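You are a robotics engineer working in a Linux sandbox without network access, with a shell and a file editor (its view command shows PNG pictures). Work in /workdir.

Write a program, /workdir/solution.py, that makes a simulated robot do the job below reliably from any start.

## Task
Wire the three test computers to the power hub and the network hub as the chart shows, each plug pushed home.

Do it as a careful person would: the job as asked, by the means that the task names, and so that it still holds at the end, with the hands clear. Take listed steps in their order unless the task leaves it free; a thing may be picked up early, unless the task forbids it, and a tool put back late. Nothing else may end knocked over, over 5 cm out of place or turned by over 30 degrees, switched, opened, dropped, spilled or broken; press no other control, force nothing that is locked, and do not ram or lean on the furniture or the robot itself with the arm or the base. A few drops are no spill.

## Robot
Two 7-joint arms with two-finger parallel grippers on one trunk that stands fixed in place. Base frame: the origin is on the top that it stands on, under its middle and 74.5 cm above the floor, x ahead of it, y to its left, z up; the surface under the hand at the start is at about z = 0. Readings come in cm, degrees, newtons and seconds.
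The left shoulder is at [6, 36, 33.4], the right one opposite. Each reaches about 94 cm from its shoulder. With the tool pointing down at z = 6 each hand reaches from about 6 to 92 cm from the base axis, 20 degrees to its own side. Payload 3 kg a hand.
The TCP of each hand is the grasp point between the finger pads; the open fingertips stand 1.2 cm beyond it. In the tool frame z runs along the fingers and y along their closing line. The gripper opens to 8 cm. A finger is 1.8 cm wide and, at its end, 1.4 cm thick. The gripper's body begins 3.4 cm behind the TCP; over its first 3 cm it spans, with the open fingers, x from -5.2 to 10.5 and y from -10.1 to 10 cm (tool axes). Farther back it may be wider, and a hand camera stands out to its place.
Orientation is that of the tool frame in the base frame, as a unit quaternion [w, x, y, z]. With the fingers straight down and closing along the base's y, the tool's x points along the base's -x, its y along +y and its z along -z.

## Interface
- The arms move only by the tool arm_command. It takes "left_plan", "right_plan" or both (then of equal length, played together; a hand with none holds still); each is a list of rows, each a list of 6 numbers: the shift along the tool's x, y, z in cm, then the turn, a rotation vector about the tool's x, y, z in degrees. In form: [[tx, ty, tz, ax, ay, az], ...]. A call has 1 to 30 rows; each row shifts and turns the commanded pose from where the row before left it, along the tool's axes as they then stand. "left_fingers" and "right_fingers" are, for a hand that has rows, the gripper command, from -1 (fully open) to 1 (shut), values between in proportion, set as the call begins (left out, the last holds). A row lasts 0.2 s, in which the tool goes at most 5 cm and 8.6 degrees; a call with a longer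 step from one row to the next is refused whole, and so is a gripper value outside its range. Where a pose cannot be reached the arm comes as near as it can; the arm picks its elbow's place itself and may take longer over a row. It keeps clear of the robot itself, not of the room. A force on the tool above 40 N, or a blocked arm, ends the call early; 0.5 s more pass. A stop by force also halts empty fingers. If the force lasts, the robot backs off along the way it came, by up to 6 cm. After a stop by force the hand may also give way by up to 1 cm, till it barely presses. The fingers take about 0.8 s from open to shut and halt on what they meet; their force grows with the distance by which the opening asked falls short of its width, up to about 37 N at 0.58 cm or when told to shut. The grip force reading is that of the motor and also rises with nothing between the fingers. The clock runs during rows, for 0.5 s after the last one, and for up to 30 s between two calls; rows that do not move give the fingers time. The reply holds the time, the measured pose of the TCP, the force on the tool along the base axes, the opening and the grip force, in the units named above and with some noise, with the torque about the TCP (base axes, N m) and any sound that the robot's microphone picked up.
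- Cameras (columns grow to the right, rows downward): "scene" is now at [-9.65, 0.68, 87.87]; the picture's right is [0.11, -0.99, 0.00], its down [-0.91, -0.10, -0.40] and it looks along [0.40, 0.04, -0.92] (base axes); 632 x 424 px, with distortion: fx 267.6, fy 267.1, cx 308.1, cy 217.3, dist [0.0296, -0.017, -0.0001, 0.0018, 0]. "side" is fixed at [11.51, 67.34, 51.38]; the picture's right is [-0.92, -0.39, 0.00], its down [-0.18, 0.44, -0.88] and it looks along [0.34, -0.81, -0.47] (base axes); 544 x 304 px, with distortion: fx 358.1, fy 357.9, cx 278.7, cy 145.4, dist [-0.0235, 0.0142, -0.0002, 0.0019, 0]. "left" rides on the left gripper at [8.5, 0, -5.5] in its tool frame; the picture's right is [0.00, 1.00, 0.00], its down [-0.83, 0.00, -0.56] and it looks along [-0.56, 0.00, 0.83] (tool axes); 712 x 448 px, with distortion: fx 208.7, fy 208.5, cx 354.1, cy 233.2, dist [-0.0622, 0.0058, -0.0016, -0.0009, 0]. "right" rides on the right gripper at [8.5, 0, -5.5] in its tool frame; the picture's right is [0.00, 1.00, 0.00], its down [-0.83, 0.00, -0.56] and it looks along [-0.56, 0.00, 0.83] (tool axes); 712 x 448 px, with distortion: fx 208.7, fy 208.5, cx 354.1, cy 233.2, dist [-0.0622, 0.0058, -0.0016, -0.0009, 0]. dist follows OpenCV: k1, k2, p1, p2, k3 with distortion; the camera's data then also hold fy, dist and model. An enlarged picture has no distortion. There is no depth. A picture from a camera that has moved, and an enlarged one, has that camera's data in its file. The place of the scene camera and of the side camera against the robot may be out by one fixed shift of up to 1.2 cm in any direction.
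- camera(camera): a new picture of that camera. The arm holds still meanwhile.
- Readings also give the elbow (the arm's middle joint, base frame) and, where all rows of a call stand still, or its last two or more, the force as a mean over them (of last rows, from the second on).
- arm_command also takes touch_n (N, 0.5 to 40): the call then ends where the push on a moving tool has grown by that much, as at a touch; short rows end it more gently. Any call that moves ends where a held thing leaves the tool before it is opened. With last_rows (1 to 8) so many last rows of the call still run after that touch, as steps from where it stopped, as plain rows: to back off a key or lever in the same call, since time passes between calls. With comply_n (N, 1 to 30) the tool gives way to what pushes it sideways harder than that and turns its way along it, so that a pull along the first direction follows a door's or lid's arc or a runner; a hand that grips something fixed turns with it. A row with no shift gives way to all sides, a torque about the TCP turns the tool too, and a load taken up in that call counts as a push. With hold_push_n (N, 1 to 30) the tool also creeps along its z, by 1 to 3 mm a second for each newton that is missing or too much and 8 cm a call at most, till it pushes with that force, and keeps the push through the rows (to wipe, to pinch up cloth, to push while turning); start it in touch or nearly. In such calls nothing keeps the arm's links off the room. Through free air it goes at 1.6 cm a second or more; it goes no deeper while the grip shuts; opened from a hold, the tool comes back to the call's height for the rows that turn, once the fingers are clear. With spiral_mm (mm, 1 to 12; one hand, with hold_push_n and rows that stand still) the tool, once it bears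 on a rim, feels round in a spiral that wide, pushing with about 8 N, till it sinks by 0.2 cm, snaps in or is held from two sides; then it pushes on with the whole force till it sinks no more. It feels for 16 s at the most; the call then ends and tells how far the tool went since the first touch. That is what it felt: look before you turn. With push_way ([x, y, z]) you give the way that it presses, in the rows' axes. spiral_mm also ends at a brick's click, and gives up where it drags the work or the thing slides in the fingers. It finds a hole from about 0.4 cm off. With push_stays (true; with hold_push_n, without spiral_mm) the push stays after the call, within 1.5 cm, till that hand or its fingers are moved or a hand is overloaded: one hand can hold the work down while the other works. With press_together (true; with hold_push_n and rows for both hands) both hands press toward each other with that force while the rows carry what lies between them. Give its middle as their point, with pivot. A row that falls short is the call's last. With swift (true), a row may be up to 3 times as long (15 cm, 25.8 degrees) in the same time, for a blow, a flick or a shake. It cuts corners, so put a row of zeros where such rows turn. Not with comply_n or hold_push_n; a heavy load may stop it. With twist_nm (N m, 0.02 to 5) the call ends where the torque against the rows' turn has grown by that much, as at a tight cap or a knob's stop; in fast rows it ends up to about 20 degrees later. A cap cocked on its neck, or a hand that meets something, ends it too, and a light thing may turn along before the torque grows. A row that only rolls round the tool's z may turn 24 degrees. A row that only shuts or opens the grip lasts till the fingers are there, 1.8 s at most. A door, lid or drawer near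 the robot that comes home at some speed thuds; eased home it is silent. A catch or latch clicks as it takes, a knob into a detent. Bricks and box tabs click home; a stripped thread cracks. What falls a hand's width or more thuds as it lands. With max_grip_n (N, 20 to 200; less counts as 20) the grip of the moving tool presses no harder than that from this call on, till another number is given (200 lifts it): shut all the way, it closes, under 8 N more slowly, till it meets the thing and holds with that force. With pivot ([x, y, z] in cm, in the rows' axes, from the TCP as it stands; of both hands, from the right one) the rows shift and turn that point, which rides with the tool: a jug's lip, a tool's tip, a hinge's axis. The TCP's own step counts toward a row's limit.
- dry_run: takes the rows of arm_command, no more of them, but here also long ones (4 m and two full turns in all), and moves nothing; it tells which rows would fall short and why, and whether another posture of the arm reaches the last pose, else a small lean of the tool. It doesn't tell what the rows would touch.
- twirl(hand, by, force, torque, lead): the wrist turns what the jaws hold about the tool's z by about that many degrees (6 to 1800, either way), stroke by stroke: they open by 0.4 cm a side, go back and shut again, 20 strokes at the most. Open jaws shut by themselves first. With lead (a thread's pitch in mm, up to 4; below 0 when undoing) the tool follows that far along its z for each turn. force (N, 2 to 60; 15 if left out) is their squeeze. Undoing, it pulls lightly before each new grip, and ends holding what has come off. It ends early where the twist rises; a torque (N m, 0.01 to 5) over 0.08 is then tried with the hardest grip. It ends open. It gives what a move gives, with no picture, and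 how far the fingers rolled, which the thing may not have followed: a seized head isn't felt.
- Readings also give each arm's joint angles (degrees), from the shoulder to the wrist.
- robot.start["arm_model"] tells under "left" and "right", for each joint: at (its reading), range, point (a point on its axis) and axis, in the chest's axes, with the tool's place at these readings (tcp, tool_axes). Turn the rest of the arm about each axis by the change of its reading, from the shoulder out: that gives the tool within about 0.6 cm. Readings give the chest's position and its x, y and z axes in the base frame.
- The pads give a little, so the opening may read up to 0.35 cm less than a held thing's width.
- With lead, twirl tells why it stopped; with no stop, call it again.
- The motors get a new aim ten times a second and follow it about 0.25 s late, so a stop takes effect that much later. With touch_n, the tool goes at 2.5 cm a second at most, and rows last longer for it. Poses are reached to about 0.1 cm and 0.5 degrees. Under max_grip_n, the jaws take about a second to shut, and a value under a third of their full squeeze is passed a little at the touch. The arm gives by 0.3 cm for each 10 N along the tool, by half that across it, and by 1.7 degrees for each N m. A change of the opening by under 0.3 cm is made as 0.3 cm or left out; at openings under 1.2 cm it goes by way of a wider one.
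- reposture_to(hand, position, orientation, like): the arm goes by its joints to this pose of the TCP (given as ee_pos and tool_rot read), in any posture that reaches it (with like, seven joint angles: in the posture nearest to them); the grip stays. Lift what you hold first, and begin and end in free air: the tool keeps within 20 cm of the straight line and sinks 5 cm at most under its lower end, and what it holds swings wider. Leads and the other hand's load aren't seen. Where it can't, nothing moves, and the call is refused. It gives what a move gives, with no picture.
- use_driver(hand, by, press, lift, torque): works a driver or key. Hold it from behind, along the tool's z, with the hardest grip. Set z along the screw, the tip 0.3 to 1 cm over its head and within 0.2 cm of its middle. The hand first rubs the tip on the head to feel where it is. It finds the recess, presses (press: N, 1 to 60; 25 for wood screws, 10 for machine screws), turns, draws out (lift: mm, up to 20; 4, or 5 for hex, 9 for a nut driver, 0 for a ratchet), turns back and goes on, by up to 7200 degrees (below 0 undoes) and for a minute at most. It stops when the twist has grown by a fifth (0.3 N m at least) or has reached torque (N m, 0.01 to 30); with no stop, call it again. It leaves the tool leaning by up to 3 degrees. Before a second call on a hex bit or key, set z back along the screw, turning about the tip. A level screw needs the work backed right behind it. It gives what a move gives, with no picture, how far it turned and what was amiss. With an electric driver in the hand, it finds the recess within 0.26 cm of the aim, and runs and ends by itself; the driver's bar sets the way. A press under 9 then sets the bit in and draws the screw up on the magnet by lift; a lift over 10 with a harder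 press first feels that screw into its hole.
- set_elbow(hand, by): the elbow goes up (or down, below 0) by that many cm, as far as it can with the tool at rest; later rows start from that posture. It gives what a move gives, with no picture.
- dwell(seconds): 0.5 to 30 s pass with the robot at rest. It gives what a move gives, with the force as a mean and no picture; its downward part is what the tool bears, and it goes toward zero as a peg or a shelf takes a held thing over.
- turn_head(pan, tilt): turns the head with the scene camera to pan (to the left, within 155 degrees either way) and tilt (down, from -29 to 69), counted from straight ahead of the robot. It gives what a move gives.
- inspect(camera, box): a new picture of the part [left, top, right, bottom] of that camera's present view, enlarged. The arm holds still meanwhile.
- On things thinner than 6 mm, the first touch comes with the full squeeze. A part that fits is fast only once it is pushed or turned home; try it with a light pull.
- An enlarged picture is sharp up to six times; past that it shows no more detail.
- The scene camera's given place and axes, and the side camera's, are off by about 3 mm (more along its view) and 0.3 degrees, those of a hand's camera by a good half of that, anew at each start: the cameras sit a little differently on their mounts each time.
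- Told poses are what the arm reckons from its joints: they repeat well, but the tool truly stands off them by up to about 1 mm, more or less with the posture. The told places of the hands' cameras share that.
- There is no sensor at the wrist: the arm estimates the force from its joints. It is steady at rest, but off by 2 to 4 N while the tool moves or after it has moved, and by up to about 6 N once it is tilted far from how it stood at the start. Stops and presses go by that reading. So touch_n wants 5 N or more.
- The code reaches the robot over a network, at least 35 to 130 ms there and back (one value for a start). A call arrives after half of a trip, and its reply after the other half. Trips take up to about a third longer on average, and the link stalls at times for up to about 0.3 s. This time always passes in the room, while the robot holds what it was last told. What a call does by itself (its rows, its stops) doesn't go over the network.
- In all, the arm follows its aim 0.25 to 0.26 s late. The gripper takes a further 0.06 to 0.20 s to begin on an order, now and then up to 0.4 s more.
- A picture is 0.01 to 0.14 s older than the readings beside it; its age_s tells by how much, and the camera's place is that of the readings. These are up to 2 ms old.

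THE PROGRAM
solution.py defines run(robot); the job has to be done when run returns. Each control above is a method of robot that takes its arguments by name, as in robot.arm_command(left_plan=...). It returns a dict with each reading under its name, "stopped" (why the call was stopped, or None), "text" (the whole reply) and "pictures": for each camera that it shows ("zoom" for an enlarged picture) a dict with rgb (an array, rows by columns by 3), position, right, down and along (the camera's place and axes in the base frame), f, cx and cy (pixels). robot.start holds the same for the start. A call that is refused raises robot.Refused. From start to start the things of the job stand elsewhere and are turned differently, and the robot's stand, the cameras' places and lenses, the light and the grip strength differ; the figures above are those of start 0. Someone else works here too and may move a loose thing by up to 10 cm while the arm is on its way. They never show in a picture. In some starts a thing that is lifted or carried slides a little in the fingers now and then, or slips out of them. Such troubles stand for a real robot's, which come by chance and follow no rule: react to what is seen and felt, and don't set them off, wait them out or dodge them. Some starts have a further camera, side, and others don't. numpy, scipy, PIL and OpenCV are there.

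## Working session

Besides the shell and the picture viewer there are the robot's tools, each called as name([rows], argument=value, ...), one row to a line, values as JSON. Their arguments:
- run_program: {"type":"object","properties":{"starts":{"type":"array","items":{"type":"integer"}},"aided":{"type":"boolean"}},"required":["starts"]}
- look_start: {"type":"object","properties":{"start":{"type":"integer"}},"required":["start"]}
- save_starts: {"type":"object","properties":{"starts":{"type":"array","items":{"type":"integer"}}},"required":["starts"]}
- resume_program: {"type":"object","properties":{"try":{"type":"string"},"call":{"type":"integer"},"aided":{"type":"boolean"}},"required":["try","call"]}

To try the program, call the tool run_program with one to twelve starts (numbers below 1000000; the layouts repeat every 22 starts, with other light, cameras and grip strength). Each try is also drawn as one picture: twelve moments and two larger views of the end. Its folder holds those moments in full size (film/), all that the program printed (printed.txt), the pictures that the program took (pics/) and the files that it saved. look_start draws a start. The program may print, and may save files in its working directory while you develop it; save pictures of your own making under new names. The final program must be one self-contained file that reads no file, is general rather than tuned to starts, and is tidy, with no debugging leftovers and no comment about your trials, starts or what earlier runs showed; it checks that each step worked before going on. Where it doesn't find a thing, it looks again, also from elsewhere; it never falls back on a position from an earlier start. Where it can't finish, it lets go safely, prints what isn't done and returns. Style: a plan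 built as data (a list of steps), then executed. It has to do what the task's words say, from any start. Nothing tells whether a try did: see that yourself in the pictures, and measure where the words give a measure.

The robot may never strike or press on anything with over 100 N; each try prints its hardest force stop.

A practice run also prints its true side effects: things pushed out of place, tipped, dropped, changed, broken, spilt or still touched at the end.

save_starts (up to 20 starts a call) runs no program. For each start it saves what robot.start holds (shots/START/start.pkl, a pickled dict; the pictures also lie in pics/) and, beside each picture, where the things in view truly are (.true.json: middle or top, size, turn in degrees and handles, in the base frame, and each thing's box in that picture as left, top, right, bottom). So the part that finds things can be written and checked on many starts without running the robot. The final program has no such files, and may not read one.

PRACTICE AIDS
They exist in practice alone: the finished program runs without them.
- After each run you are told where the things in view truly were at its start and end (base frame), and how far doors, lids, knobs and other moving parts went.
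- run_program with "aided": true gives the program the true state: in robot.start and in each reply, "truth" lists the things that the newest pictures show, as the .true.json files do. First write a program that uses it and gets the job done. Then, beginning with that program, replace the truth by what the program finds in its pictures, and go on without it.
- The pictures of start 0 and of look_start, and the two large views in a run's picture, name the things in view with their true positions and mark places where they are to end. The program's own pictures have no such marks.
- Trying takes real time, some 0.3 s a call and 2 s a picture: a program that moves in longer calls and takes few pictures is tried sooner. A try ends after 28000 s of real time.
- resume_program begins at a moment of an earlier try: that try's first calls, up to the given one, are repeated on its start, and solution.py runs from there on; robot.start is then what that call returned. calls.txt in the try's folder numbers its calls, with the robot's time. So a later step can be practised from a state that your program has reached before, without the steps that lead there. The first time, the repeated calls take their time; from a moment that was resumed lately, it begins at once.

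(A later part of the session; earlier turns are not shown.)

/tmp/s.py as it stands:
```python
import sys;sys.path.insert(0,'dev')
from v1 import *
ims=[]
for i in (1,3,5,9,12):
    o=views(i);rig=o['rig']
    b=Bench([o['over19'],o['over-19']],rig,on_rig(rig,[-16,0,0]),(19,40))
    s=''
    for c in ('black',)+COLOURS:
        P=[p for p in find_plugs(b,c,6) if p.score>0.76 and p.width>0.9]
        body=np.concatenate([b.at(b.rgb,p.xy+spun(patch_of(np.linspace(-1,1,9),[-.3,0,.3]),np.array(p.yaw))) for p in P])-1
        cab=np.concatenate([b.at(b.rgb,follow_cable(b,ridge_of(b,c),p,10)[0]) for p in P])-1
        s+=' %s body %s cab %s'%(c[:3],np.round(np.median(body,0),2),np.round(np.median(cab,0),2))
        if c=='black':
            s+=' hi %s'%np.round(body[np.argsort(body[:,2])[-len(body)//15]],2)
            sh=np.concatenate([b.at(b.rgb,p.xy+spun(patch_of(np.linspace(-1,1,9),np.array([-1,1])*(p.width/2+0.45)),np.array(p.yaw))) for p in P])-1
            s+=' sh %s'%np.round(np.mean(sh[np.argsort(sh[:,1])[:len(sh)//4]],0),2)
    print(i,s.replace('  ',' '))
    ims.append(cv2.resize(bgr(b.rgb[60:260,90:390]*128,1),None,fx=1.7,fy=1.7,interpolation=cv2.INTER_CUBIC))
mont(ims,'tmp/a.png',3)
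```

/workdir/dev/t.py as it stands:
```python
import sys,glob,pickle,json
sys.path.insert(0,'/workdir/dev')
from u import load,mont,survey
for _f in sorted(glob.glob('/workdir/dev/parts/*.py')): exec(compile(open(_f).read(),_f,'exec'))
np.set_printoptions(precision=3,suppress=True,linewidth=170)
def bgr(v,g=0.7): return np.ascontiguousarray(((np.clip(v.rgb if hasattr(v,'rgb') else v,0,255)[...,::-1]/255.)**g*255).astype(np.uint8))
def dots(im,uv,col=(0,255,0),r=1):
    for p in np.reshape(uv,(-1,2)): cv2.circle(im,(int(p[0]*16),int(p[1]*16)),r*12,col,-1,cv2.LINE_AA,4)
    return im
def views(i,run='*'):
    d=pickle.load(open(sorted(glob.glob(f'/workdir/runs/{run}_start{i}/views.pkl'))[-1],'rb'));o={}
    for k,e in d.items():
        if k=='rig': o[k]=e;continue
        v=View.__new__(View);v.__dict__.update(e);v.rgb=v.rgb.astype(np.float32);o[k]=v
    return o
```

```bash
cd /workdir; cat dev/parts/50_grasp.py; cat dev/k2.py; cat dev/harness.py
```

```text
# ------------------------------------------------------------------ where the hand fits

Pose = namedtuple("Pose", "place yaw pitch")
Grasp = namedtuple("Grasp", "pose opening behind backward direct cost entry leave")
FINGER, TRAVEL_Z, SWEEP_LIFT = 1.45, 7.4, 1.22
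BODY_GRIPS, PITCHES = (0.0, 0.7), (4, 12, 20, -4, -10, -16, -22, -30)


def block(xs, ys, zs):
    return np.array(list(itertools.product(xs, ys, zs)), float)


HAND_UNDERSIDE = np.concatenate([block([-2.15, 0.0, 2.15], np.linspace(-10.3, 10.3, 21), [-3.4]),
                                 block([-2.15, 2.15], np.linspace(-10.3, 10.3, 11), [-5.5]),
                                 block([-5.4, -4.1, -2.9], [-1.9, 0.0, 1.9], [-4.4, -6.0]),
                                 block([7.5, 9.6], [-1.7, 0.0, 1.7], [-5.1]), block([11.0], [-1.7, 1.7], [-7.0])])
FINGER_OUTLINE = np.concatenate([block([-0.9, 0.9], [0.0, FINGER], [1.2, 0.3, -0.5, -1.0]),
                                 block([-1.05, 1.05], [2.7], [-2.1])])


class Room:
    """What the hand has to keep clear of, and what the arm reaches without folding up or stretching out."""

    def __init__(self, rig, shoulder, seated):
        self.rig, self.shoulder, self.seats = rig, shoulder, [socket.y for socket in seated]

    def top(self, points):
        """The height to keep above: over the rig, its rail, the plugs in it, and what stands beside the work."""
        x, y, _ = np.moveaxis(in_rig(self.rig, points), -1, 0)
        top = np.where(np.abs(y) > 45, np.inf, np.where(np.abs(y) > 36, 3.6, 0.0))
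        top = np.maximum(top, 2.4 * ((x > -1.0) & (np.abs(y) < RIG_HALF + 3)))
        for seat in self.seats:
            top = np.maximum(top, 5.0 * ((x > -BODY - RELIEF - 0.4) & (np.abs(y - seat) < 1.1)))
        return np.maximum(top, (BOX_TOP + 0.25) * ((x > -0.35) & (np.abs(y) < RIG_HALF + 0.4)))

    def clears(self, pose, opening):
        axes, finger = tool_axes(pose.yaw, pose.pitch), FINGER_OUTLINE + [0, opening / 2, 0]
        points = pose.place + np.concatenate([HAND_UNDERSIDE, finger, finger * [1, -1, 1]]) @ axes.T
        return bool((points[:, 2] > self.top(points)).all() and points[:len(HAND_UNDERSIDE), 2].min() > 1.2
                    and abs(in_rig(self.rig, pose.place - 21 * axes[:, 2])[1]) < 39)

    def reaches(self, pose):
        along = tool_axes(pose.yaw, pose.pitch)[:, 2]
        flange = pose.place - 20.7 * along - self.shoulder
        level = at_height(flange, 0.0)
        wrist = flange - 8.8 * unit(level - (level @ along) * along)
        return 22.5 < np.linalg.norm(wrist) < 69 and -198 < yaw_of(flange) - pose.yaw < 108

    def admits(self, pose, opening):
        """Whether the hand can come straight down to a pose."""
        above = pose._replace(place=at_height(pose.place, TRAVEL_Z))
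        return self.reaches(pose) and self.reaches(above) and self.clears(pose, opening)


class Clutter:
    """All that lies round a plug and its half of the lead: rigid is the other plugs, soft is the cables."""

    def __init__(self, bench, plug):
        self.bench = bench
        forward = heading(plug.yaw)[:2]
        width = max(plug.width, SHAPES[plug.kind].width) + 0.45
        width += 0.9 * abs((plug.xy - bench.eye[:2]) @ heading(plug.yaw + 90)[:2]) / bench.eye[2]
        own = np.maximum(bench.stroke(plug.xy + np.outer([-1.1, 1.7], forward), width),
                         bench.stroke(np.concatenate([[plug.xy], plug.cable[:32]]), 0.9))
        tip = bench.stroke(plug.xy + np.outer([1.5, 2.1], forward), width)
        lying = np.maximum(bench.maps[plug.colour] * (1 - own), bench.others(plug.colour) * (1 - tip))
        self.rigid = np.zeros_like(own)
        for colour in bench.maps:
            for other in find_plugs(bench, colour, 8):
                if other.score > 0.55 and other.width > 0.8 and np.linalg.norm(other.xy - plug.xy) > 0.9:
                    self.rigid = np.maximum(self.rigid, self.outline(other))
        self.soft = (smoothstep(lying, 0.35, 0.7) * (1 - self.rigid)).astype(np.float32)

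    def outline(self, plug):
        shape = SHAPES[plug.kind]
        front, half = BODY / 2 + shape.tip, shape.width / 2
        corners = np.array([[front, half], [front, -half], [-1.3, -half], [-1.9, 0.0], [-1.3, half]])
        corners = np.round(self.bench.pixels(plug.xy + spun(corners, np.array(plug.yaw)))).astype(np.int32)
        return cv2.fillPoly(np.zeros(self.bench.seen.shape, np.float32), [corners], 1.0)

    def area(self, image, xy, yaw, xs, ys):
        """How many square cm of a map lie in a pair of strips, one on each side of a heading."""
        across = np.linspace(*ys, max(int((ys[1] - ys[0]) / 0.15), 2))
        grid = patch_of(np.linspace(*xs, int((xs[1] - xs[0]) / 0.2)), np.concatenate([across, -across]))
        share = self.bench.at(image, np.asarray(xy)[..., None, :] + spun(grid, np.array(yaw))).mean(-1)
        return 2 * (xs[1] - xs[0]) * (ys[1] - ys[0]) * share

    def hindrance(self, xy, yaw, opening):
        """How much is in the way of fingers that come down either side of a point."""
        inner, outer = opening / 2, opening / 2 + FINGER
        strips = ((self.rigid, 25.0, (0.0, outer + 0.15)), (self.rigid, 1.0, (outer, outer + 0.6)),
                  (self.soft, 1.8, (0.0, inner)), (self.soft, 0.7, (inner, outer + 0.1)))
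        return sum(weight * self.area(image, xy, yaw, (-1.15, 1.0), ys) for image, weight, ys in strips)


def finger_pose(xy, yaw, pitch):
    """The pose with the fingertips just off the bench and their pads either side of a point."""
    lean = np.radians(pitch)
    return Pose(at_height(xy, 0.12 + 1.2 * np.cos(lean) + 0.87 * abs(np.sin(lean)))
                - (0.15 + 0.95 * np.tan(lean)) * heading(yaw), yaw, pitch)


def pushing_pose(rig, socket, pitch, behind, depth, tilt=0.0):
    """The pose that puts the tip of a plug, held so far behind its middle, so deep into a socket."""
    shape = SHAPES[socket.kind]
    to_tip = [behind + BODY / 2 + shape.tip, 0.0, shape.height / 2] - finger_pose(np.zeros(2), 0.0, pitch).place
    return Pose(on_rig(rig, [depth, socket.y, 0.0]) - turn(rig[3], tilt) @ to_tip, rig[3], pitch + tilt)


def choose_entry(clutter, room, xy, pose, opening):
    """Where shut fingers come down beside the cables that cross a point, to sweep them aside; None if none do."""
    if clutter.area(clutter.soft, xy, pose.yaw, (-1.4, 1.2), (0.0, opening / 2 + 0.6)) < 0.04:
        return None
    offsets = patch_of(*[np.arange(-4.5, 4.6, 0.3)] * 2)
    shifts = spun(offsets, np.array(pose.yaw))
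    costs = (4 * clutter.area(clutter.soft, xy + shifts, pose.yaw, (-1.25, 1.1), (0.0, FINGER + 0.15))
             + 0.15 * np.linalg.norm(offsets, axis=1) + 0.15 * np.maximum(-offsets[:, 0], 0))
    entries = (pose._replace(place=pose.place + [*shift, SWEEP_LIFT]) for shift in shifts[np.argsort(costs)])
    return next((entry for entry in entries if room.admits(entry, 0.0)), None)


def choose_leave(clutter, room, plug, pose, opening):
    """The low pose to which a plug is drawn back, out from under cables, before it is lifted; None if it lies open."""
    if clutter.area(clutter.soft, plug.xy, plug.yaw, (-1.4, 3.0), (0.0, 1.6)) < 0.04:
        return None
    leave = pose._replace(place=pose.place - 3.0 * heading(plug.yaw) + 0.5 * UP)
    return leave if room.admits(leave, opening) else None


def choose_grasp(bench, room, plug, socket, failures):
    """The best way to take a plug: by its body, ready for its socket, or else anywhere that lets it be moved."""
    clutter, shape = Clutter(bench, plug), SHAPES[socket.kind]
    spots = [(behind, plug.xy - behind * heading(plug.yaw)[:2], plug.yaw, max(plug.width, shape.width), 24.0)
             for behind in BODY_GRIPS]
    spots += [(TAIL + 0.5 * k, plug.cable[k], yaw_of(plug.cable[k - 2] - plug.cable[k + 2]), CABLE, 45.0)
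              for k in range(2, min(26, len(plug.cable) - 2), 2)]
    ready = {(behind, pitch) for behind, pitch in itertools.product(BODY_GRIPS, PITCHES)
             if room.admits(pushing_pose(room.rig, socket, pitch, behind, shape.tip), shape.width)
             and room.admits(pushing_pose(room.rig, socket, pitch, behind, -0.9), shape.width)}
    options = []
    for behind, xy, yaw, width, most in spots:
        on_cable = behind > TAIL
        unsure = 8 * (1 - bench.at(bench.maps[plug.colour], xy + patch_of(*[[-0.1, 0, 0.1]] * 2)).max()) * on_cable
        unsure += 2.5 * sum(np.linalg.norm(xy - failure) < 1.4 for failure in failures)
        for skew, play in itertools.product(np.linspace(-most, most, 7), (0.85, 0.55)):
            opening = width / np.cos(np.radians(skew)) + 1.8 * abs(np.tan(np.radians(skew))) + play
            trouble = (unsure + (skew / most) ** 2 + 2 * (0.85 - play)
                       + (1 + 2 * on_cable) * clutter.hindrance(xy, yaw + skew, opening))
            for half_turns, pitch in itertools.product((-2, -1, 0, 1, 2), PITCHES):
                backward = half_turns % 2 == 1
                direct = (behind, pitch) in ready and not backward
                cost = trouble + 0.015 * abs(pitch - 6) + backward + (0.6 * behind if direct else 3.5 + 0.2 * behind)
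                options.append((cost, xy, yaw + skew + 180 * half_turns, pitch, opening, behind, backward, direct))
    for cost, xy, yaw, pitch, opening, *kind in sorted(options, key=lambda option: option[0]):
        pose = finger_pose(xy, yaw, pitch)
        if -150 < yaw < 250 and room.admits(pose, opening):
            return Grasp(pose, opening, *kind, float(cost), choose_entry(clutter, room, xy, pose, opening),
                         choose_leave(clutter, room, plug, pose, opening))
    return None


def choose_rest(bench, room, plug, grasp, side, failures):
    """The pose at which to let go so that a plug lies free, facing the rig, on that side of its other end."""
    rig, clutter = bench.rig, Clutter(bench, plug)
    here, other = (in_rig(rig, at_height(end.xy, 0.0))[:2] for end in (plug, plug.partner))
    spots = patch_of(np.arange(-19.0, -6.9, 1.0), np.arange(-31.0, 29.1, 1.0))
    xy = rig[:2] + spots @ turn(rig[3])[:2, :2].T
    gap = side * (spots[:, 1] - other[1])
    trail = (-2.0 - max(grasp.behind, 3), -2.0)
    stretch = np.linalg.norm(spots - other + [TAIL - grasp.behind, 0.0], axis=1) + grasp.behind
    costs = (2.5 * clutter.area(clutter.rigid, xy, rig[3], (-2.5, 3.5), (0.0, 3.6))
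             + 0.6 * clutter.area(clutter.soft, xy, rig[3], (-2.0, 3.0), (0.0, 2.8))
             + clutter.area(clutter.rigid + 0.3 * clutter.soft, xy, rig[3], trail, (0.0, 2.2))
             + 0.1 * np.linalg.norm(spots - here, axis=1) + 0.15 * np.abs(spots[:, 0] + 10)
             + 0.5 * np.maximum(5 - gap, 0) + 0.15 * np.maximum(gap - 10, 0) + 5.0 * np.maximum(stretch - 23, 0)
             + sum(3.0 * (np.linalg.norm(xy - place, axis=1) < 2.5) for place in failures))
    yaws = sorted((rig[3] + 180 * k for k in range(-2, 3) if k % 2 == grasp.backward),
                  key=lambda yaw: abs(yaw - grasp.pose.yaw))[:2]
    for spot in xy[np.argsort(costs)]:
        for yaw in yaws:
            pose = finger_pose(spot - grasp.behind * heading(rig[3])[:2], yaw, grasp.pose.pitch)
            if room.admits(pose, 2.5) and room.admits(finger_pose(spot, rig[3], 4), 2.5):
                return pose
    return None
import sys;sys.path.insert(0,'/workdir/dev')
from t import *
S=pickle.load(open('/workdir/shots/0/start.pkl','rb'));M=S['arm_model']['right']
AX=unit(np.array(M['axis']));PT=np.array(M['point']);AT=np.array(M['at']);LO,HI=np.array(M['range']).T
def fk(q):
    R=np.eye(3);t=np.array([0,0,33.38]);P=[];A=[]
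    rs=Rotation.from_rotvec(AX*(q-AT)[:,None],degrees=True).as_matrix()
    for a,p,r in zip(AX,PT,rs):
        P.append(R@p+t);A.append(R@a);t=t+R@(p-r@p);R=R@r
    return R@M['tcp']+t,R@np.array(M['tool_axes']).T,np.array(P),np.array(A)
def step(q,pose,it=4):
    for _ in range(it):
        p,R,P,A=fk(q);J=np.vstack([np.cross(A,p-P).T/100,A.T])
        e=np.r_[(pose.place-p)/100,Rotation.from_matrix(tool_axes(pose.yaw,pose.pitch)@R.T).as_rotvec()]
        q=q+np.degrees(J.T@np.linalg.solve(J@J.T+1e-5*np.eye(6),e))
    return q
def go(q,a,b,n=None):
    n=n or int(max(np.linalg.norm(a.place-b.place)/2,abs(a.yaw-b.yaw)/4,abs(a.pitch-b.pitch)/3))+1;Q=[]
    for k in range(1,n+1):
        q=step(q,Pose(*(x+(y-x)*k/n for x,y in zip(a,b))),2);Q.append(q)
    return step(q,b),np.array(Q)
def P(x,y,z,yaw=0,p=0): return Pose(np.array([x,y,z],float),yaw,p)
def swivel(q):
    _,_,Pt,_=fk(q);s,e,w=Pt[1],Pt[3],Pt[5];n=unit(w-s);u=unit(UP-(UP@n)*n);l=np.cross(u,n)
    return np.degrees(np.arctan2((e-s)@l,(e-s)@u))
if __name__=='__main__':
    np.set_printoptions(precision=0,suppress=True)
    q=np.array([32,-16,2,153,8,52,28.]);a=P(36,-14,22,0,-10)
    for p in (-10,0,6,12,18):
        b=P(34,-18,8.5,0,p);q,_=go(q,a,b);a=b;print(p,q,fk(q)[2][3],round(swivel(q)))
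    q=np.array([33,-14,2,152,8,51,29.]);a=P(36,-13,21,0,-10)
    for y in (30,60,90,130,0,-40):
        b=P(30,-8,9,y,10);q,_=go(q,a,b);a=b;print(y,q,fk(q)[2][3],round(swivel(q)))
    q=np.array([-57,-32,92,169,74,34,-37.]);a=P(34,-30,9,0,0);print(swivel(q))
    for y,p in ((-30,-20),(0,20),(20,20),(0,-25)):
        b=P(34,y,8.5,0,p);q,_=go(q,a,b);a=b;print(y,p,q,fk(q)[2][3],round(swivel(q)))


# ---- development harness
import pickle,functools,time as _time
_LOG=open('log.txt','w');_N=[0];_S={'t':0,'truth':None,'force':None}
def _f(x):
    if isinstance(x,Plug): return '<%s %s %s y%.0f s%.2f w%.2f%s>'%(x.colour,x.kind,np.round(x.xy,1),x.yaw,x.score,x.width,' @'+x.socket.name if x.socket else '')
    if isinstance(x,Grasp): return 'G(%s y%.0f p%.0f o%.1f b%.1f%s%s c%.1f)'%(np.round(x.pose.place,1),x.pose.yaw,x.pose.pitch,x.opening,x.behind,' back' if x.backward else '',' direct' if x.direct else '',x.cost)+(' in'+str(np.round((x.entry.place-x.pose.place)[:2],1)) if x.entry else '')+(' leave' if x.leave else '')
    if isinstance(x,Pose): return 'P(%s y%.0f p%.0f)'%(np.round(x.place,1),x.yaw,x.pitch)
    if isinstance(x,Socket): return x.name
    if isinstance(x,Wire): return x.sockets[0].name+'-'+x.sockets[1].name
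    if isinstance(x,Bench): return 'B%02d'%x.n
    if isinstance(x,(tuple,list)): return '('+' '.join(map(_f,x))+')'
    if isinstance(x,np.ndarray): return str(np.round(x,2))
    if isinstance(x,float): return '%.2f'%x
    return str(x)
def log(*a): print(*map(_f,a),file=_LOG,flush=True)
class Spy:
    def __init__(s,r): s.r=r;s.start=r.start;s.Refused=r.Refused;s.n=0
    def __getattr__(s,n):
        def f(**k):
            o=getattr(s.r,n)(**k);s.n+=1;_S['n']=s.n
            if 'truth' in o: _S['truth']=o['truth']
            if 'right_wrist_force' in o: _S['force']=o['right_wrist_force'];_S['t']=o['t'];_S['elbow']=o['right_elbow'];_S['q']=o['right_joint angles']
            st=o.get('stopped')
            if st: log('      stop#%d'%s.n,st.split('): ')[-1][:60],np.array(o['right_ee_pos']))
            if 'spiral_mm' in k: log('      spiral#%d'%s.n,o['text'][:0],np.array(o['right_ee_pos']))
            if o.get('heard'): log('      heard#%d'%s.n,o['heard'],np.array(o['right_ee_pos']))
            if 'right_elbow' in o and o['right_elbow'][1]<-42: log('      elbow',o['right_elbow'])
            return o
        return f
def _wrap(owner,name,args=lambda a:(),after=lambda a,r:(r,)):
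    fn=getattr(owner,name) if owner else globals()[name]
    def g(*a,**k):
        r=fn(*a,**k);log('  #%d'%_S.get('n',0),name,*args(a),'->',*after(a,r));return r
    setattr(owner,name,g) if owner else globals().__setitem__(name,g)
_bi=Bench.__init__
def _init(s,views,rig,middle,half,step=0.1):
    _bi(s,views,rig,middle,half,step);_N[0]+=1;s.n=_N[0]
    pickle.dump(([{**v.__dict__,'rgb':cv2.imencode('.png',v.rgb.astype(np.uint8))[1]} for v in views],rig,middle,half,step,_S['truth']),open('b%02d.pkl'%s.n,'wb'))
Bench.__init__=_init
_wrap(Job,'measure_sockets',after=lambda a,r:(r,a[0].rig,a[0].hand.shift))
_wrap(Job,'plan_wiring')
_ce=Job.choose_end
def _ce2(s,*a):
    r=_ce(s,*a);log('  #%d'%_S['n'],*(('chosen',r[1],r[2],r[0].socket) if r else ('choose_end -> None',)));return r
Job.choose_end=_ce2
_wrap(Job,'press_home',lambda a:a[1:])
_wrap(Job,'check_seats',lambda a:a[1:],lambda a,r:(len(a[0].seated),))
_st=Hand.straighten
def _st2(s):
    q=s.joints;_st(s)
    if q is not s.joints: log('      straighten',np.round(q),np.round(s.joints))
Hand.straighten=_st2
_wrap(Job,'loose_leads',lambda a:a[1:])
_wrap(Job,'look_closely')
_wrap(None,'choose_grasp')
_wrap(None,'still_there',lambda a:a[:1])
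_wrap(Job,'pick_up',after=lambda a,r:(r,a[0].hand.opening,a[0].hand.tcp[2]-a[2].pose.place[2]))
_wrap(Job,'put_down',lambda a:a[1:],lambda a,r:())
_wrap(Job,'push_in',lambda a:a[1:2])
_wrap(Job,'connect',lambda a:a[1:2],lambda a,r:(r,'t=%.0f'%_S['t'],'\n'))
_run=run
def run(robot): _run(Spy(robot))
```

```bash
cd /workdir; cat dev/parts/20_fingers.py dev/parts/30_rig.py dev/parts/40_leads.py; cat dev/t.py dev/s.py dev/b.py dev/q.py; cat tmp/k3.py
```

```text
# ------------------------------------------------------------------ the fingers, to calibrate a hand camera

def camera_shift(view, opening):
    """How far a hand camera sits from its told place (tool axes), from a picture of the open fingers."""
    tcp, axes, grey = view.tcp, view.tool, np.sqrt(view.grey())
    seams = []
    for side in (-1, 1):
        rear, top = side * (opening / 2 + 0.95), side * (opening / 2 + 0.807)
        for a, b in (([0.87, rear, -0.4], [0.87, rear, 0.85]), ([0.8, top, -0.51], [-0.7, top, -0.51])):
            points, tangents = segment(a, b, 20)
            normals = picture_normals(view, tcp + points @ axes.T, tangents @ axes.T, side * axes[:, 1])
            seams.append(Edges(view, grey, points, normals))

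    def place(shift, points):
        return tcp + (points - shift) @ axes.T

    points, normals = (np.concatenate([getattr(s, part) for s in seams]) for part in ("points", "normals"))
    tries = np.array(list(itertools.product(np.arange(-0.56, 0.6, 0.08), repeat=3)))
    uv = view.project(place(tries[:, None], points))
    rise = sample(grey, uv + 2.5 * normals) - sample(grey, uv - 2.5 * normals)
    start = tries[np.argmax(np.clip(rise, -1, 1.5).sum(1))]
    shift, share = fit_edges(lambda _: seams, place, start, [1, 1, 1], (0.12, 0.06, 0.04), 0.08)
    return shift if share > 0.7 else None


# ------------------------------------------------------------------ the rig

COLOURS = ("red", "yellow", "blue")
SOCKET_Z, BOX_TOP, BOX_DEPTH, RIG_HALF = 4.1, 6.2, 8.5, 24.5
COMPUTER_Y = {"red": 8.0, "yellow": 0.0, "blue": -8.0}
Socket = namedtuple("Socket", "name kind y")
SOCKETS = {socket.name: socket for socket in (
    [Socket(f"POWER {k + 1}", "flat", 21.6 - 3.4 * k) for k in range(3)]
    + [Socket(f"{colour} {label}", kind, COMPUTER_Y[colour] + y)
       for colour in COLOURS for label, kind, y in (("5 V", "round", 1.8), ("NET", "patch", -1.8))]
    + [Socket(f"NETWORK {k + 1}", "patch", -14.8 - 3.4 * k) for k in range(3)])}
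MOUTHS = {"flat": (0.645, 0.27), "round": (0.32, 0.32), "patch": (0.63, 0.45)}


def on_rig(rig, points):
    """Base-frame places of points given from the middle of the row of sockets; rig is x, y, z, yaw."""
    return rig[:3] + np.asarray(points, float) @ turn(rig[3]).T


def in_rig(rig, points):
    return (np.asarray(points, float) - rig[:3]) @ turn(rig[3])


def socket_place(rig, socket):
    return on_rig(rig, [0.0, socket.y, 0.0])


def rim(socket):
    """Points on the inner edge of a socket's pale rim, with their tangents and outward directions."""
    half_y, half_z = MOUTHS[socket.kind]
    if socket.kind == "round":
        angle = np.radians(np.arange(0, 360, 15))
        outward = np.stack([0 * angle, np.cos(angle), np.sin(angle)], 1)
        points = half_y * outward
    else:
        sides = [(segment([0, -0.85 * half_y, s * half_z], [0, 0.85 * half_y, s * half_z], 7)[0], [0, 0, s])
                 for s in (-1, 1)]
        sides += [(segment([0, s * half_y, -0.7 * half_z], [0, s * half_y, 0.7 * half_z], 5)[0], [0, s, 0])
                  for s in (-1, 1)]
        points = np.concatenate([side for side, _ in sides])
        outward = np.concatenate([np.tile(way, (len(side), 1)) for side, way in sides]).astype(float)
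    return points + [0, socket.y, 0], np.cross([1.0, 0.0, 0.0], outward), outward


def rim_edges(view, rig, sockets):
    points, tangents, outward = (np.concatenate(part) for part in zip(*map(rim, sockets)))
    axes = turn(rig[3])
    normals = picture_normals(view, on_rig(rig, points), tangents @ axes.T, outward @ axes.T)
    return Edges(view, np.sqrt(view.grey(0.7)), points, normals)


def search_rims(view, rig, sockets):
    """The rig shifted and turned on the bench to where its rims match the picture best."""
    edges = rim_edges(view, rig, sockets)
    gap = 0.04 * view.pixels_per_cm(rig[:3]) * edges.normals
    steps = np.arange(-2.0, 2.01, 0.06)
    shifts = np.array([[x, y, 0.0] for x in steps for y in steps])
    found = []
    for yaw in rig[3] + np.arange(-3.0, 3.1, 0.75):
        uv = view.project(on_rig(np.append(rig[:3], yaw), edges.points)[None] + shifts[:, None])
        rise = (sample(edges.image, uv + gap) - sample(edges.image, uv - 2 * gap)) * view.holds(uv, 2)
        match = np.clip(rise, -1.0, 1.0).sum(1)
        found.append((match.max(), np.append(rig[:3] + shifts[np.argmax(match)], yaw)))
    return max(found, key=lambda item: item[0])[1]


def fit_rims(views, rig, sockets, spread):
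    """The rig's pose refined on the rims of the given sockets, and how well they fit."""
    edges = [rim_edges(view, rig, sockets) for view in views]
    return fit_edges(lambda _: edges, on_rig, rig, spread, (0.15, 0.08, 0.05), 0.06)



# ------------------------------------------------------------------ the leads on the bench

Shape = namedtuple("Shape", "width height tip")
SHAPES = {"flat": Shape(1.55, 0.9, 0.9), "round": Shape(1.08, 1.08, 0.92), "patch": Shape(1.4, 1.2, 1.3)}
BODY, RELIEF, CABLE, CABLE_LENGTH = 2.6, 1.0, 0.39, 32.0
TAIL = BODY / 2 + RELIEF


def grown(image, pixels):
    size = 2 * int(round(pixels)) + 1
    return cv2.dilate(image, cv2.getStructuringElement(cv2.MORPH_ELLIPSE, (size, size)))


def lead_maps(shade, fringe):
    """How much of each pixel is a lead of each colour, from its colour as a share of the bare bench's.

    A shadow keeps the bench's tint, while black plastic lacks its blue.
    """
    red, green, blue = np.moveaxis(shade, -1, 0)
    warmth = (red - blue) / np.clip(shade.mean(-1), 0.6, 1.0)
    warm = smoothstep(warmth, 0.55, 1.2) * smoothstep(blue, 1.2, 1.0)
    golden = smoothstep((green - blue) / np.maximum(red - blue, 0.1), 0.3, 0.5)
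    dark = smoothstep(3 * (red - blue) + 1 - blue, 0.45, 0.85) * smoothstep(blue, 0.95, 0.8)
    return {"red": warm * (1 - golden), "yellow": warm * golden, "blue": smoothstep(-warmth, 0.2, 0.5),
            "black": dark * (1 - grown(warm, fringe))}


class Bench:
    """The bench from above, from pictures taken at one place.

    maps tells where each colour of lead lies; likely is half filled in where a lead may be hidden.
    """

    HEIGHT = 0.5

    def __init__(self, views, rig, middle, half, step=0.1):
        self.eye, self.rig, self.step = views[0].eye, rig, step
        self.axes = turn(rig[3])
        self.corner = at_height(middle, self.HEIGHT) + self.axes @ [half[0], half[1], 0.0]
        shape = tuple(int(2 * side / step) for side in half)
        self.rgb, self.seen = np.zeros((*shape, 3), np.float32), np.zeros(shape, bool)
        local = in_rig(rig, self.places(*np.mgrid[:shape[0], :shape[1]]))
        open_bench = (local[..., 0] < -1.0) | (np.abs(local[..., 1]) > RIG_HALF + 4)
        for view in views:
            rgb, seen = flatten(view, self.corner, -self.axes[:, 0], -self.axes[:, 1], shape, step)
            seen &= open_bench
            fresh = seen & ~self.seen
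            self.rgb[fresh] = (rgb / self.bare_colour(rgb, seen))[fresh]
            self.seen |= seen
        self.rgb[~self.seen] = 1.0
        self.maps = lead_maps(cv2.GaussianBlur(self.rgb, (0, 0), 0.06 / step), 0.2 / step)
        self.likely = {colour: np.maximum(share, 0.5 * np.maximum(grown(self.others(colour), 0.2 / step), ~self.seen))
                       for colour, share in self.maps.items()}

    def others(self, colour):
        return np.clip(sum(share for name, share in self.maps.items() if name != colour), 0, 1)

    def bare_colour(self, rgb, seen):
        """The colour that the bare bench would have at each pixel."""
        tint = np.log(rgb[..., 2] + 4) - np.log(rgb[..., 0] + 4)
        bare = seen & (np.abs(tint - np.median(tint[seen])) < 0.12)
        colour = np.median(rgb[bare], 0)
        for width, darkest in ((5.0, 0.5), (2.0, 0.8)):
            weight = (bare & (rgb[..., 1] > darkest * colour[..., 1])).astype(np.float32)
            sums = np.dstack([rgb * weight[..., None] + 1e-3 * colour, weight + 1e-3]).astype(np.float32)
            for _ in range(2):
                sums = cv2.blur(sums, (int(2.4 * width / self.step),) * 2)
            colour = sums[..., :3] / sums[..., 3:]
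        return colour

    def places(self, rows, columns):
        return self.corner - self.step * (rows[..., None] * self.axes[:, 0] + columns[..., None] * self.axes[:, 1])

    def pixels(self, xy):
        return ((self.corner[:2] - xy) @ self.axes[:2, :2] / self.step)[..., ::-1]

    def at(self, image, xy):
        return sample(image, self.pixels(xy))

    def stroke(self, line, width):
        """A map that is 1 along a line and 0 elsewhere."""
        corners = np.round(self.pixels(line)).astype(np.int32)
        return cv2.polylines(np.zeros(self.seen.shape, np.float32), [corners], False, 1.0, round(width / self.step))

    def apparent(self, point):
        """Where on the map a point above the bench shows."""
        return (self.eye + (point - self.eye) * (self.eye[2] - self.HEIGHT) / (self.eye[2] - point[2]))[:2]


class Plug:
    """A plug as it lies: the middle of its body, its heading, and its cable from the relief on."""

    def __init__(self, colour, xy, yaw, score=1.0, width=0.0, socket=None):
        self.colour, self.xy, self.yaw, self.score, self.width, self.socket = colour, xy, yaw, score, width, socket
        self.kind = socket.kind if socket else "patch" if colour != "black" else "flat" if width > 1.33 else "round"
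        self.cable = np.zeros((0, 2))
        self.partner = None

    @property
    def tail(self):
        return self.xy - TAIL * heading(self.yaw)[:2]


def patch_of(xs, ys):
    return np.array([(x, y) for x in xs for y in ys], float)


def spun(points, yaws):
    """Points given along and across a heading, turned to each of several headings."""
    cos, sin = np.cos(np.radians(yaws))[..., None], np.sin(np.radians(yaws))[..., None]
    return np.stack([cos * points[:, 0] - sin * points[:, 1], sin * points[:, 0] + cos * points[:, 1]], -1)


def plug_match(bench, colour, xy, yaws):
    """How well a plug fits at each place and heading: a body and a cable, with bare bench round them."""
    own, likely = bench.maps[colour], bench.likely[colour]
    round_it = np.maximum(own, np.float32(0.4) * ~bench.seen)
    body = patch_of(np.linspace(-1.15, 1.15, 7), np.linspace(-0.4, 0.4, 3))
    zones = [(likely, body, 1.0), (own, body, 0.3),
             (likely, patch_of(np.linspace(-3.3, -1.5, 6), [0.0]), 0.45),
             (own, patch_of([-1.75, -2.1, -2.5], [-0.75, -0.55, 0.55, 0.75]), -0.45),
             (own, patch_of(np.linspace(-1.0, 1.0, 4), [-1.25, -0.95, 0.95, 1.25]), -0.35),
             (round_it, patch_of([2.7, 3.1, 3.5], np.linspace(-0.6, 0.6, 5)), -0.6),
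             (own, patch_of([1.6, 2.0], [-0.5, 0.5]), -0.1)]
    return sum(weight * bench.at(image, xy[:, None, None] + spun(zone, yaws)).mean(-1)
               for image, zone, weight in zones) - 0.75


def plug_width(bench, colour, xy, yaw):
    """The width of a plug's body, less what its sides add in a slanting view."""
    grid = patch_of(np.linspace(-0.9, 0.9, 7), np.arange(-1.3, 1.31, 0.05))
    filled = np.percentile(bench.at(bench.likely[colour], xy + spun(grid, np.array(yaw))).reshape(7, -1), 30, axis=0)
    runs, _ = ndimage.label(filled > 0.55)
    slant = abs((xy - bench.eye[:2]) @ heading(yaw + 90)[:2]) / bench.eye[2]
    return 0.05 * (runs == max(runs[len(runs) // 2], 1)).sum() - 0.75 * slant


def find_plugs(bench, colour, most):
    """Likely plugs of a colour, best first."""
    thick = cv2.blur(bench.maps[colour], (int(0.8 / bench.step),) * 2)
    stride = int(round(0.2 / bench.step))
    rows, columns = np.nonzero(thick[::stride, ::stride] > 0.68)
    if not len(rows):
        return []
    keep = np.argsort(-thick[rows * stride, columns * stride], kind="stable")[:6000]
    xy, yaws = bench.places(rows[keep] * stride, columns[keep] * stride)[:, :2], np.arange(-180.0, 180.0, 7.5)
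    match = plug_match(bench, colour, xy, yaws)
    plugs = []
    while len(plugs) < most and match.max() > 0.3:
        spot, way = np.unravel_index(np.argmax(match), match.shape)
        near, turns = xy[spot] + patch_of(*[np.linspace(-0.3, 0.3, 9)] * 2), yaws[way] + np.linspace(-9, 9, 9)
        fine = plug_match(bench, colour, near, turns)
        weight = np.exp((fine - fine.max()) / 0.015)
        place, yaw = weight.sum(1) @ near / weight.sum(), float(wrap(weight.sum(0) @ turns / weight.sum()))
        plugs.append(Plug(colour, place, yaw, float(fine.max()), plug_width(bench, colour, place, yaw)))
        along, across = ((xy - place) @ turn(yaw)[:2, :2]).T
        match[(np.abs(along) < 2.2) & (np.abs(across) < 0.8)] = -1
    return plugs


def follow_cable(bench, ridge, plug, length, goals=()):
    """Follows the cable from a plug, keeping many smooth courses alive.

    Returns the likeliest course, and for each of the goals that one arrives at, (cost, course).
    """
    stride, bends = 0.5, np.arange(-24.0, 24.1, 3.0)
    starts = patch_of(np.linspace(-0.2, 0.2, 5), np.arange(-12.0, 12.1, 3.0))
    courses = (plug.tail + starts[:, :1] * heading(plug.yaw + 90)[:2])[:, None]
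    way, bend, cost = plug.yaw + 180 + starts[:, 1], np.zeros(len(starts)), 0.002 * starts[:, 1] ** 2
    arrivals = {}
    for step in range(1, int(length / stride) + 1):
        ways = way[:, None] + bends
        ends = courses[:, -1:] + spun(np.array([[stride, 0.0]]), ways)[..., 0, :]
        costs = (cost[:, None] + 1 - bench.at(ridge, ends)
                 + 0.1 * (bends / 15) ** 2 + 0.06 * ((bends - bend[:, None]) / 6) ** 2).ravel()
        ways, ends = ways.ravel(), ends.reshape(-1, 2)
        order = np.argsort(costs)
        cells = (np.column_stack([ends / 0.12, wrap(ways) / 5]).round() @ [1e7, 1e3, 1.0])[order]
        order = order[np.sort(np.unique(cells, return_index=True)[1])]
        blocks = (ends[order] // 1.5) @ [1e3, 1.0]
        grouped = np.argsort(blocks, kind="stable")
        rank = np.arange(len(order)) - np.searchsorted(blocks[grouped], blocks[grouped])
        order = order[np.sort(grouped[rank < 50])][:600]
        courses = np.concatenate([courses[order // len(bends)], ends[order, None]], 1)
        way, bend, cost = ways[order], bends[order % len(bends)], costs[order]
        for goal in goals if step * stride > CABLE_LENGTH - 7 else ():
            total = (cost / step * CABLE_LENGTH / stride + ((step * stride - CABLE_LENGTH) / 1.5) ** 2
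                     + ((courses[:, -1] - goal.tail) ** 2).sum(1) / 0.5 ** 2 + (wrap(way - goal.yaw) / 20) ** 2)
            if total.min() < arrivals.get(goal, (np.inf,))[0]:
                arrivals[goal] = (float(total.min()), courses[np.argmin(total)])
    return courses[0], arrivals


def ridge_of(bench, colour):
    return np.clip(1.15 * cv2.GaussianBlur(bench.likely[colour], (0, 0), 0.12 / bench.step), 0, 1)


def seated_plug(bench, socket, colour):
    """The plug in a socket, as it shows on a map."""
    tail = bench.apparent(on_rig(bench.rig, [-BODY - RELIEF, socket.y, 0.0]))
    return Plug(colour, tail + TAIL * heading(bench.rig[3])[:2], bench.rig[3], socket=socket)


def shows_seated(bench, socket, colour):
    """How much of the relief and the first bit of cable of a plug in a socket shows on a map, from 0 to 1."""
    line = [bench.apparent(on_rig(bench.rig, [-back, socket.y, 0.0])) for back in np.linspace(2.6, 4.2, 12)]
    return float(bench.at(grown(bench.maps[colour], 0.3 / bench.step), np.array(line)).mean())


def pair_worth(a, b, cost):
    """How strongly two plugs belong to one lead: by their looks, the cable between them and its folded shape."""
    worth = sum(20 * (min(plug.score, 0.9) - 0.45) - 12 * max(0.8 - plug.width, 0) * (not plug.socket)
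                for plug in (a, b)) - 0.5 * min(cost, 22)
    if a.colour == "black":
        worth -= 5 * (a.kind == b.kind)
        if not (a.socket or b.socket):
            worth -= 0.4 * np.clip(np.linalg.norm(a.xy - b.xy) - 5.5, 0, 5)
    return worth


def find_leads(bench, colour, count, anchors, taken):
    """Up to count leads of a colour that have a loose end, each as a pair of plugs.

    anchors are the sockets that hold one end of such a lead, taken are all sockets that hold a plug.
    """
    seated = [seated_plug(bench, socket, colour) for socket in taken]
    plugs = [plug for plug in find_plugs(bench, colour, 2 * count + 4)
             if plug.score > 0.45 and all(np.linalg.norm(plug.xy - other.xy) > 1.5 for other in seated)]
    plugs += [plug for plug in seated if plug.socket in anchors]
    ridge, links = ridge_of(bench, colour), {}
    for plug in plugs:
        plug.cable, arrivals = follow_cable(bench, ridge, plug, CABLE_LENGTH + 3, [p for p in plugs if p is not plug])
        for other, (cost, course) in arrivals.items():
            if cost < links.get((plug, other), (np.inf,))[0]:
                links[plug, other], links[other, plug] = (cost, course), (cost, course[::-1])
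    pairs = {(a, b): pair_worth(a, b, links.get((a, b), (np.inf,))[0])
             for a, b in itertools.combinations(plugs, 2) if not a.socket}
    pairs = {pair: worth for pair, worth in pairs.items() if worth > 0}
    choices = [leads for size in range(count + 1) for leads in itertools.combinations(pairs, size)
               if len({plug for pair in leads for plug in pair}) == 2 * size
               and sum(not b.socket for _, b in leads) <= count - len(anchors)]
    leads = max(choices, key=lambda leads: sum(pairs[pair] for pair in leads))
    for a, b in leads:
        a.partner, b.partner = b, a
        if links.get((a, b), (np.inf,))[0] < 22:
            a.cable, b.cable = links[a, b][1], links[b, a][1]
    return list(leads)


def refine_plug(bench, plug):
    """A plug found again on a closer map, or None if it no longer lies there."""
    near, turns = plug.xy + patch_of(*[np.linspace(-0.9, 0.9, 19)] * 2), plug.yaw + np.linspace(-20, 20, 17)
    match = plug_match(bench, plug.colour, near, turns)
    if match.max() < 0.35:
        return None
    weight = np.exp((match - match.max()) / 0.02)
    xy, yaw = weight.sum(1) @ near / weight.sum(), float(wrap(weight.sum(0) @ turns / weight.sum()))
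    close = Plug(plug.colour, xy, yaw, float(match.max()), plug_width(bench, plug.colour, xy, yaw))
    ridge = ridge_of(bench, plug.colour) * (0.6 + 0.4 * bench.stroke(plug.cable + xy - plug.xy, 1.8))
    close.cable, close.partner = follow_cable(bench, ridge, close, 14.0)[0], plug.partner
    return close


def still_there(bench, plug, grasp):
    """Whether a fresh map has the lead where the fingers are about to take it."""
    at = int(round(2 * (grasp.behind - TAIL)))
    line = plug.cable[max(at - 3, 0):at + 4] if at > 0 else plug.xy + np.outer(np.linspace(-3, 1, 9), heading(plug.yaw)[:2])
    return bench.at(grown(bench.maps[plug.colour], 0.3 / bench.step), line).mean() > 0.6
import sys,glob,pickle,json
sys.path.insert(0,'/workdir/dev')
from u import load,mont,survey
for _f in sorted(glob.glob('/workdir/dev/parts/*.py')): exec(compile(open(_f).read(),_f,'exec'))
np.set_printoptions(precision=3,suppress=True,linewidth=170)
def bgr(v,g=0.7): return np.ascontiguousarray(((np.clip(v.rgb if hasattr(v,'rgb') else v,0,255)[...,::-1]/255.)**g*255).astype(np.uint8))
def dots(im,uv,col=(0,255,0),r=1):
    for p in np.reshape(uv,(-1,2)): cv2.circle(im,(int(p[0]*16),int(p[1]*16)),r*12,col,-1,cv2.LINE_AA,4)
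    return im
def views(i,run='*'):
    d=pickle.load(open(sorted(glob.glob(f'/workdir/runs/{run}_start{i}/views.pkl'))[-1],'rb'));o={}
    for k,e in d.items():
        if k=='rig': o[k]=e;continue
        v=View.__new__(View);v.__dict__.update(e);v.rgb=v.rgb.astype(np.float32);o[k]=v
    return o
import sys,re,glob
for pat in sys.argv[1:]:
  for d in sorted(glob.glob(f'/workdir/runs/{pat}*')):
    L=open(d+'/log.txt').read().split('\n');print('==',d.split('/')[-1],open(d+'/printed.txt').read().strip()[-200:])
    n={'in':0,'sweep':0,'str':0,'spiral':0};look=g=''
    for l in L:
        s=l.strip()
        if 'look_closely' in s: look=s.split('-> ')[1]
        if 'choose_grasp' in s: g=s.split('-> ')[1]
        if 'chosen' in s: look,g=s.split('chosen ')[1],''
        if 'pick_up' in s and ' in[' in look+g: n['sweep']+=1
        if 'straighten' in s: n['str']+=1
        if 'push_in' in s and 'True' in s: n['in']+=1
        if re.search('pick_up -> False|put_down|push_in.*False|unroll',s): print(' ',s[:70],'|',look,g)
        elif re.search(r'pop|blocked|limit|connect.*False|press_home|elbow|grasp -> None|None\)|spiral|thud|error|choose_end -> None',s) and 'plan_wiring' not in s: print(' ',s[:130])
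    print('  ',n)
import sys;sys.path.insert(0,'/workdir/dev')
from v1 import *
def bench(run,n):
    vs,rig,middle,half,step,truth=pickle.load(open(f'/workdir/runs/{run}/b{n:02d}.pkl','rb'))
    V=[]
    for e in vs:
        v=View.__new__(View);v.__dict__.update(e);v.rgb=cv2.imdecode(e['rgb'],1).astype(np.float32);V.append(v)
    b=Bench(V,rig,middle,half,step);b.views=V;b.truth=truth;return b
def tag(im,s):
    cv2.putText(im,str(s),(5,18),0,0.6,(0,255,255),2);return im
if __name__=='__main__':
    run=sys.argv[1];ims=[]
    for a in sys.argv[2:]:
        n=int(a.rstrip('m'));b=bench(run,n)
        if a.endswith('m'): ims.append(tag(show(b),a))
        else:
            for v in b.views: ims.append(tag(cv2.rotate(bgr(v),cv2.ROTATE_180),a))
    mont(ims,'/workdir/tmp/a.png',2)
import sys,re;sys.path.insert(0,'/workdir/dev')
from b import *
# montage of the surveys of a run: q.py run first count [every]
run=sys.argv[1];first=int(sys.argv[2]);count=int(sys.argv[3])
L=open(f'/workdir/runs/{run}/log.txt').read().split('\n')
S=[];cur=None
for l in L:
    m=re.search(r'#(\d+) loose_leads B(\d+)',l)
    if m and (not S or S[-1][0]!=int(m[2])): S.append([int(m[2]),'#'+m[1],None])
    m=re.search(r'chosen <(\w+) \w+ \[\s*([-\d.]+)\s+([-\d.]+)\s*\] y(\S+).*G\(.* b(\S+)',l)
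    if m and S: S[-1][2]=(float(m[2]),float(m[3]));S[-1][1]+=' b'+m[5]
    for k,t in (('pick_up -> False',' miss'),('put_down',' put'),('pop',' POP')):
        if k in l and S and 'seats' not in l: S[-1][1]+=t
    m=re.search('push_in (.*) -> (\w)',l)
    if m: S[-1][1]+=' '+m[1].replace('NETWORK','N').replace('POWER','P')+('' if m[2]=='T' else ' FAIL')
ims=[]
for n,t,xy in S[first:first+count]:
    b=bench(run,n);rgb=b.rgb.copy()
    im=np.clip(rgb*np.array([95,125,150]),0,255).astype(np.uint8)[...,::-1].copy();im[~b.seen]=30
    if xy: cv2.circle(im,tuple(b.pixels(np.array(xy)).astype(int)),26,(0,255,0),1,cv2.LINE_AA)
    im=cv2.resize(im[25:335,90:770],None,fx=.68,fy=.68,interpolation=cv2.INTER_AREA)
    cv2.putText(im,f'B{n} {t}',(4,im.shape[0]-6),0,0.45,(255,255,255),1,cv2.LINE_AA);ims.append(im)
mont(ims,'/workdir/tmp/a.png',3);print(len(S))
import sys;sys.path.insert(0,'/workdir/dev')
from k2 import *
np.set_printoptions(precision=0,suppress=True)
def closed(pose,sw,sh=np.array([6,-36,33.38])):
    """elbow, j4 distance, j5, j6, j7 for a swivel"""
    T=tool_axes(pose.yaw,pose.pitch);al=T[:,2];fl=pose.place-20.7*al-sh
    out=unit(at_height(fl,0));
    for _ in range(6):
        out=unit(out-(out@al)*al);w=fl-8.8*out;d=np.linalg.norm(w);n=w/d
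        up=unit(UP-n[2]*n);side=np.cos(np.radians(sw))*up+np.sin(np.radians(sw))*np.cross(up,n)
        a=np.clip((32.66**2-39.3**2+d*d)/(2*d),-32.6,32.6);e=a*n+np.sqrt(32.66**2-a*a)*side
        hinge=np.cross(side,n);f=Rotation.from_rotvec(-12.1*hinge,degrees=True).apply(unit(w-e))*1
        out=out+unit(f-(f@al)*al)
    return e+sh,d,np.degrees(np.arccos(f@al)),out
def withsw(pose,sw):
    az=yaw_of(pose.place-[6,-36,0]);q=np.array([az,-10,0,135,0,70,az-pose.yaw]) if sw==0 else np.array([az+90,30,-85,135,40,70,az-pose.yaw-20])
    q=step(q.astype(float),pose,12)
    for _ in range(60):
        p,R,Pt,A=fk(q);J=np.vstack([np.cross(A,p-Pt).T/100,A.T]);n=np.linalg.svd(J)[2][-1]
        s0=swivel(q);g=swivel(q+n*.5)-s0
        if abs(s0-sw)<.3 or sw==0:break
        q=step(q+n*np.clip(.5*(sw-s0)/g,-6,6),pose,2)
    return q
if __name__=='__main__':
  sv=camera_pose(np.array([26.5,-8,45]),0,-25)
  for sw in (20,35,50):
    q0=withsw(sv,sw);print('sw',sw,q0,fk(q0)[2][3])
    for (x,y,yaw,p,sy) in ((34,-18,0,12,-17),(34,-18,30,20,-1),(34,-36,0,12,-29),(34,-36,-40,20,-29),(34,-36,40,20,-9),(28,-36,0,0,-29),(28,-42,0,-15,-29),(24,-30,0,-20,-29),(34,-50,0,12,-53),(34,22,40,12,15),(30,5,-60,12,-13),(30,-10,120,12,-13),(30,-10,-90,12,-13)):
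        path=[sv,camera_pose(np.array([x-1.5,y,21]),0,-25),P(x,y,8.4,yaw,p),P(x,y,1.5,yaw,p),P(x,y,7.4,yaw,p),P(37,sy,7.4,0,p),P(39,sy,5.2,0,p),P(39,sy,9,0,p),sv]
        q=q0;Q=[]
        for a,b in zip(path,path[1:]): q,t=go(q,a,b);Q+=list(t)
        Q=np.array(Q);E=np.array([fk(k)[2][3] for k in Q]);
        print('  ',(x,y,yaw,p,sy),'j1 %.0f..%.0f j3 %.0f..%.0f j4 %.0f j5 %.0f..%.0f j6 %.0f j7 %.0f..%.0f'%(Q[:,0].min(),Q[:,0].max(),Q[:,2].min(),Q[:,2].max(),Q[:,3].max(),Q[:,4].min(),Q[:,4].max(),Q[:,5].min(),Q[:,6].min(),Q[:,6].max()),'ey %.0f..%.0f'%(E[:,1].min(),E[:,1].max()),'sw%.0f'%swivel(q))
```

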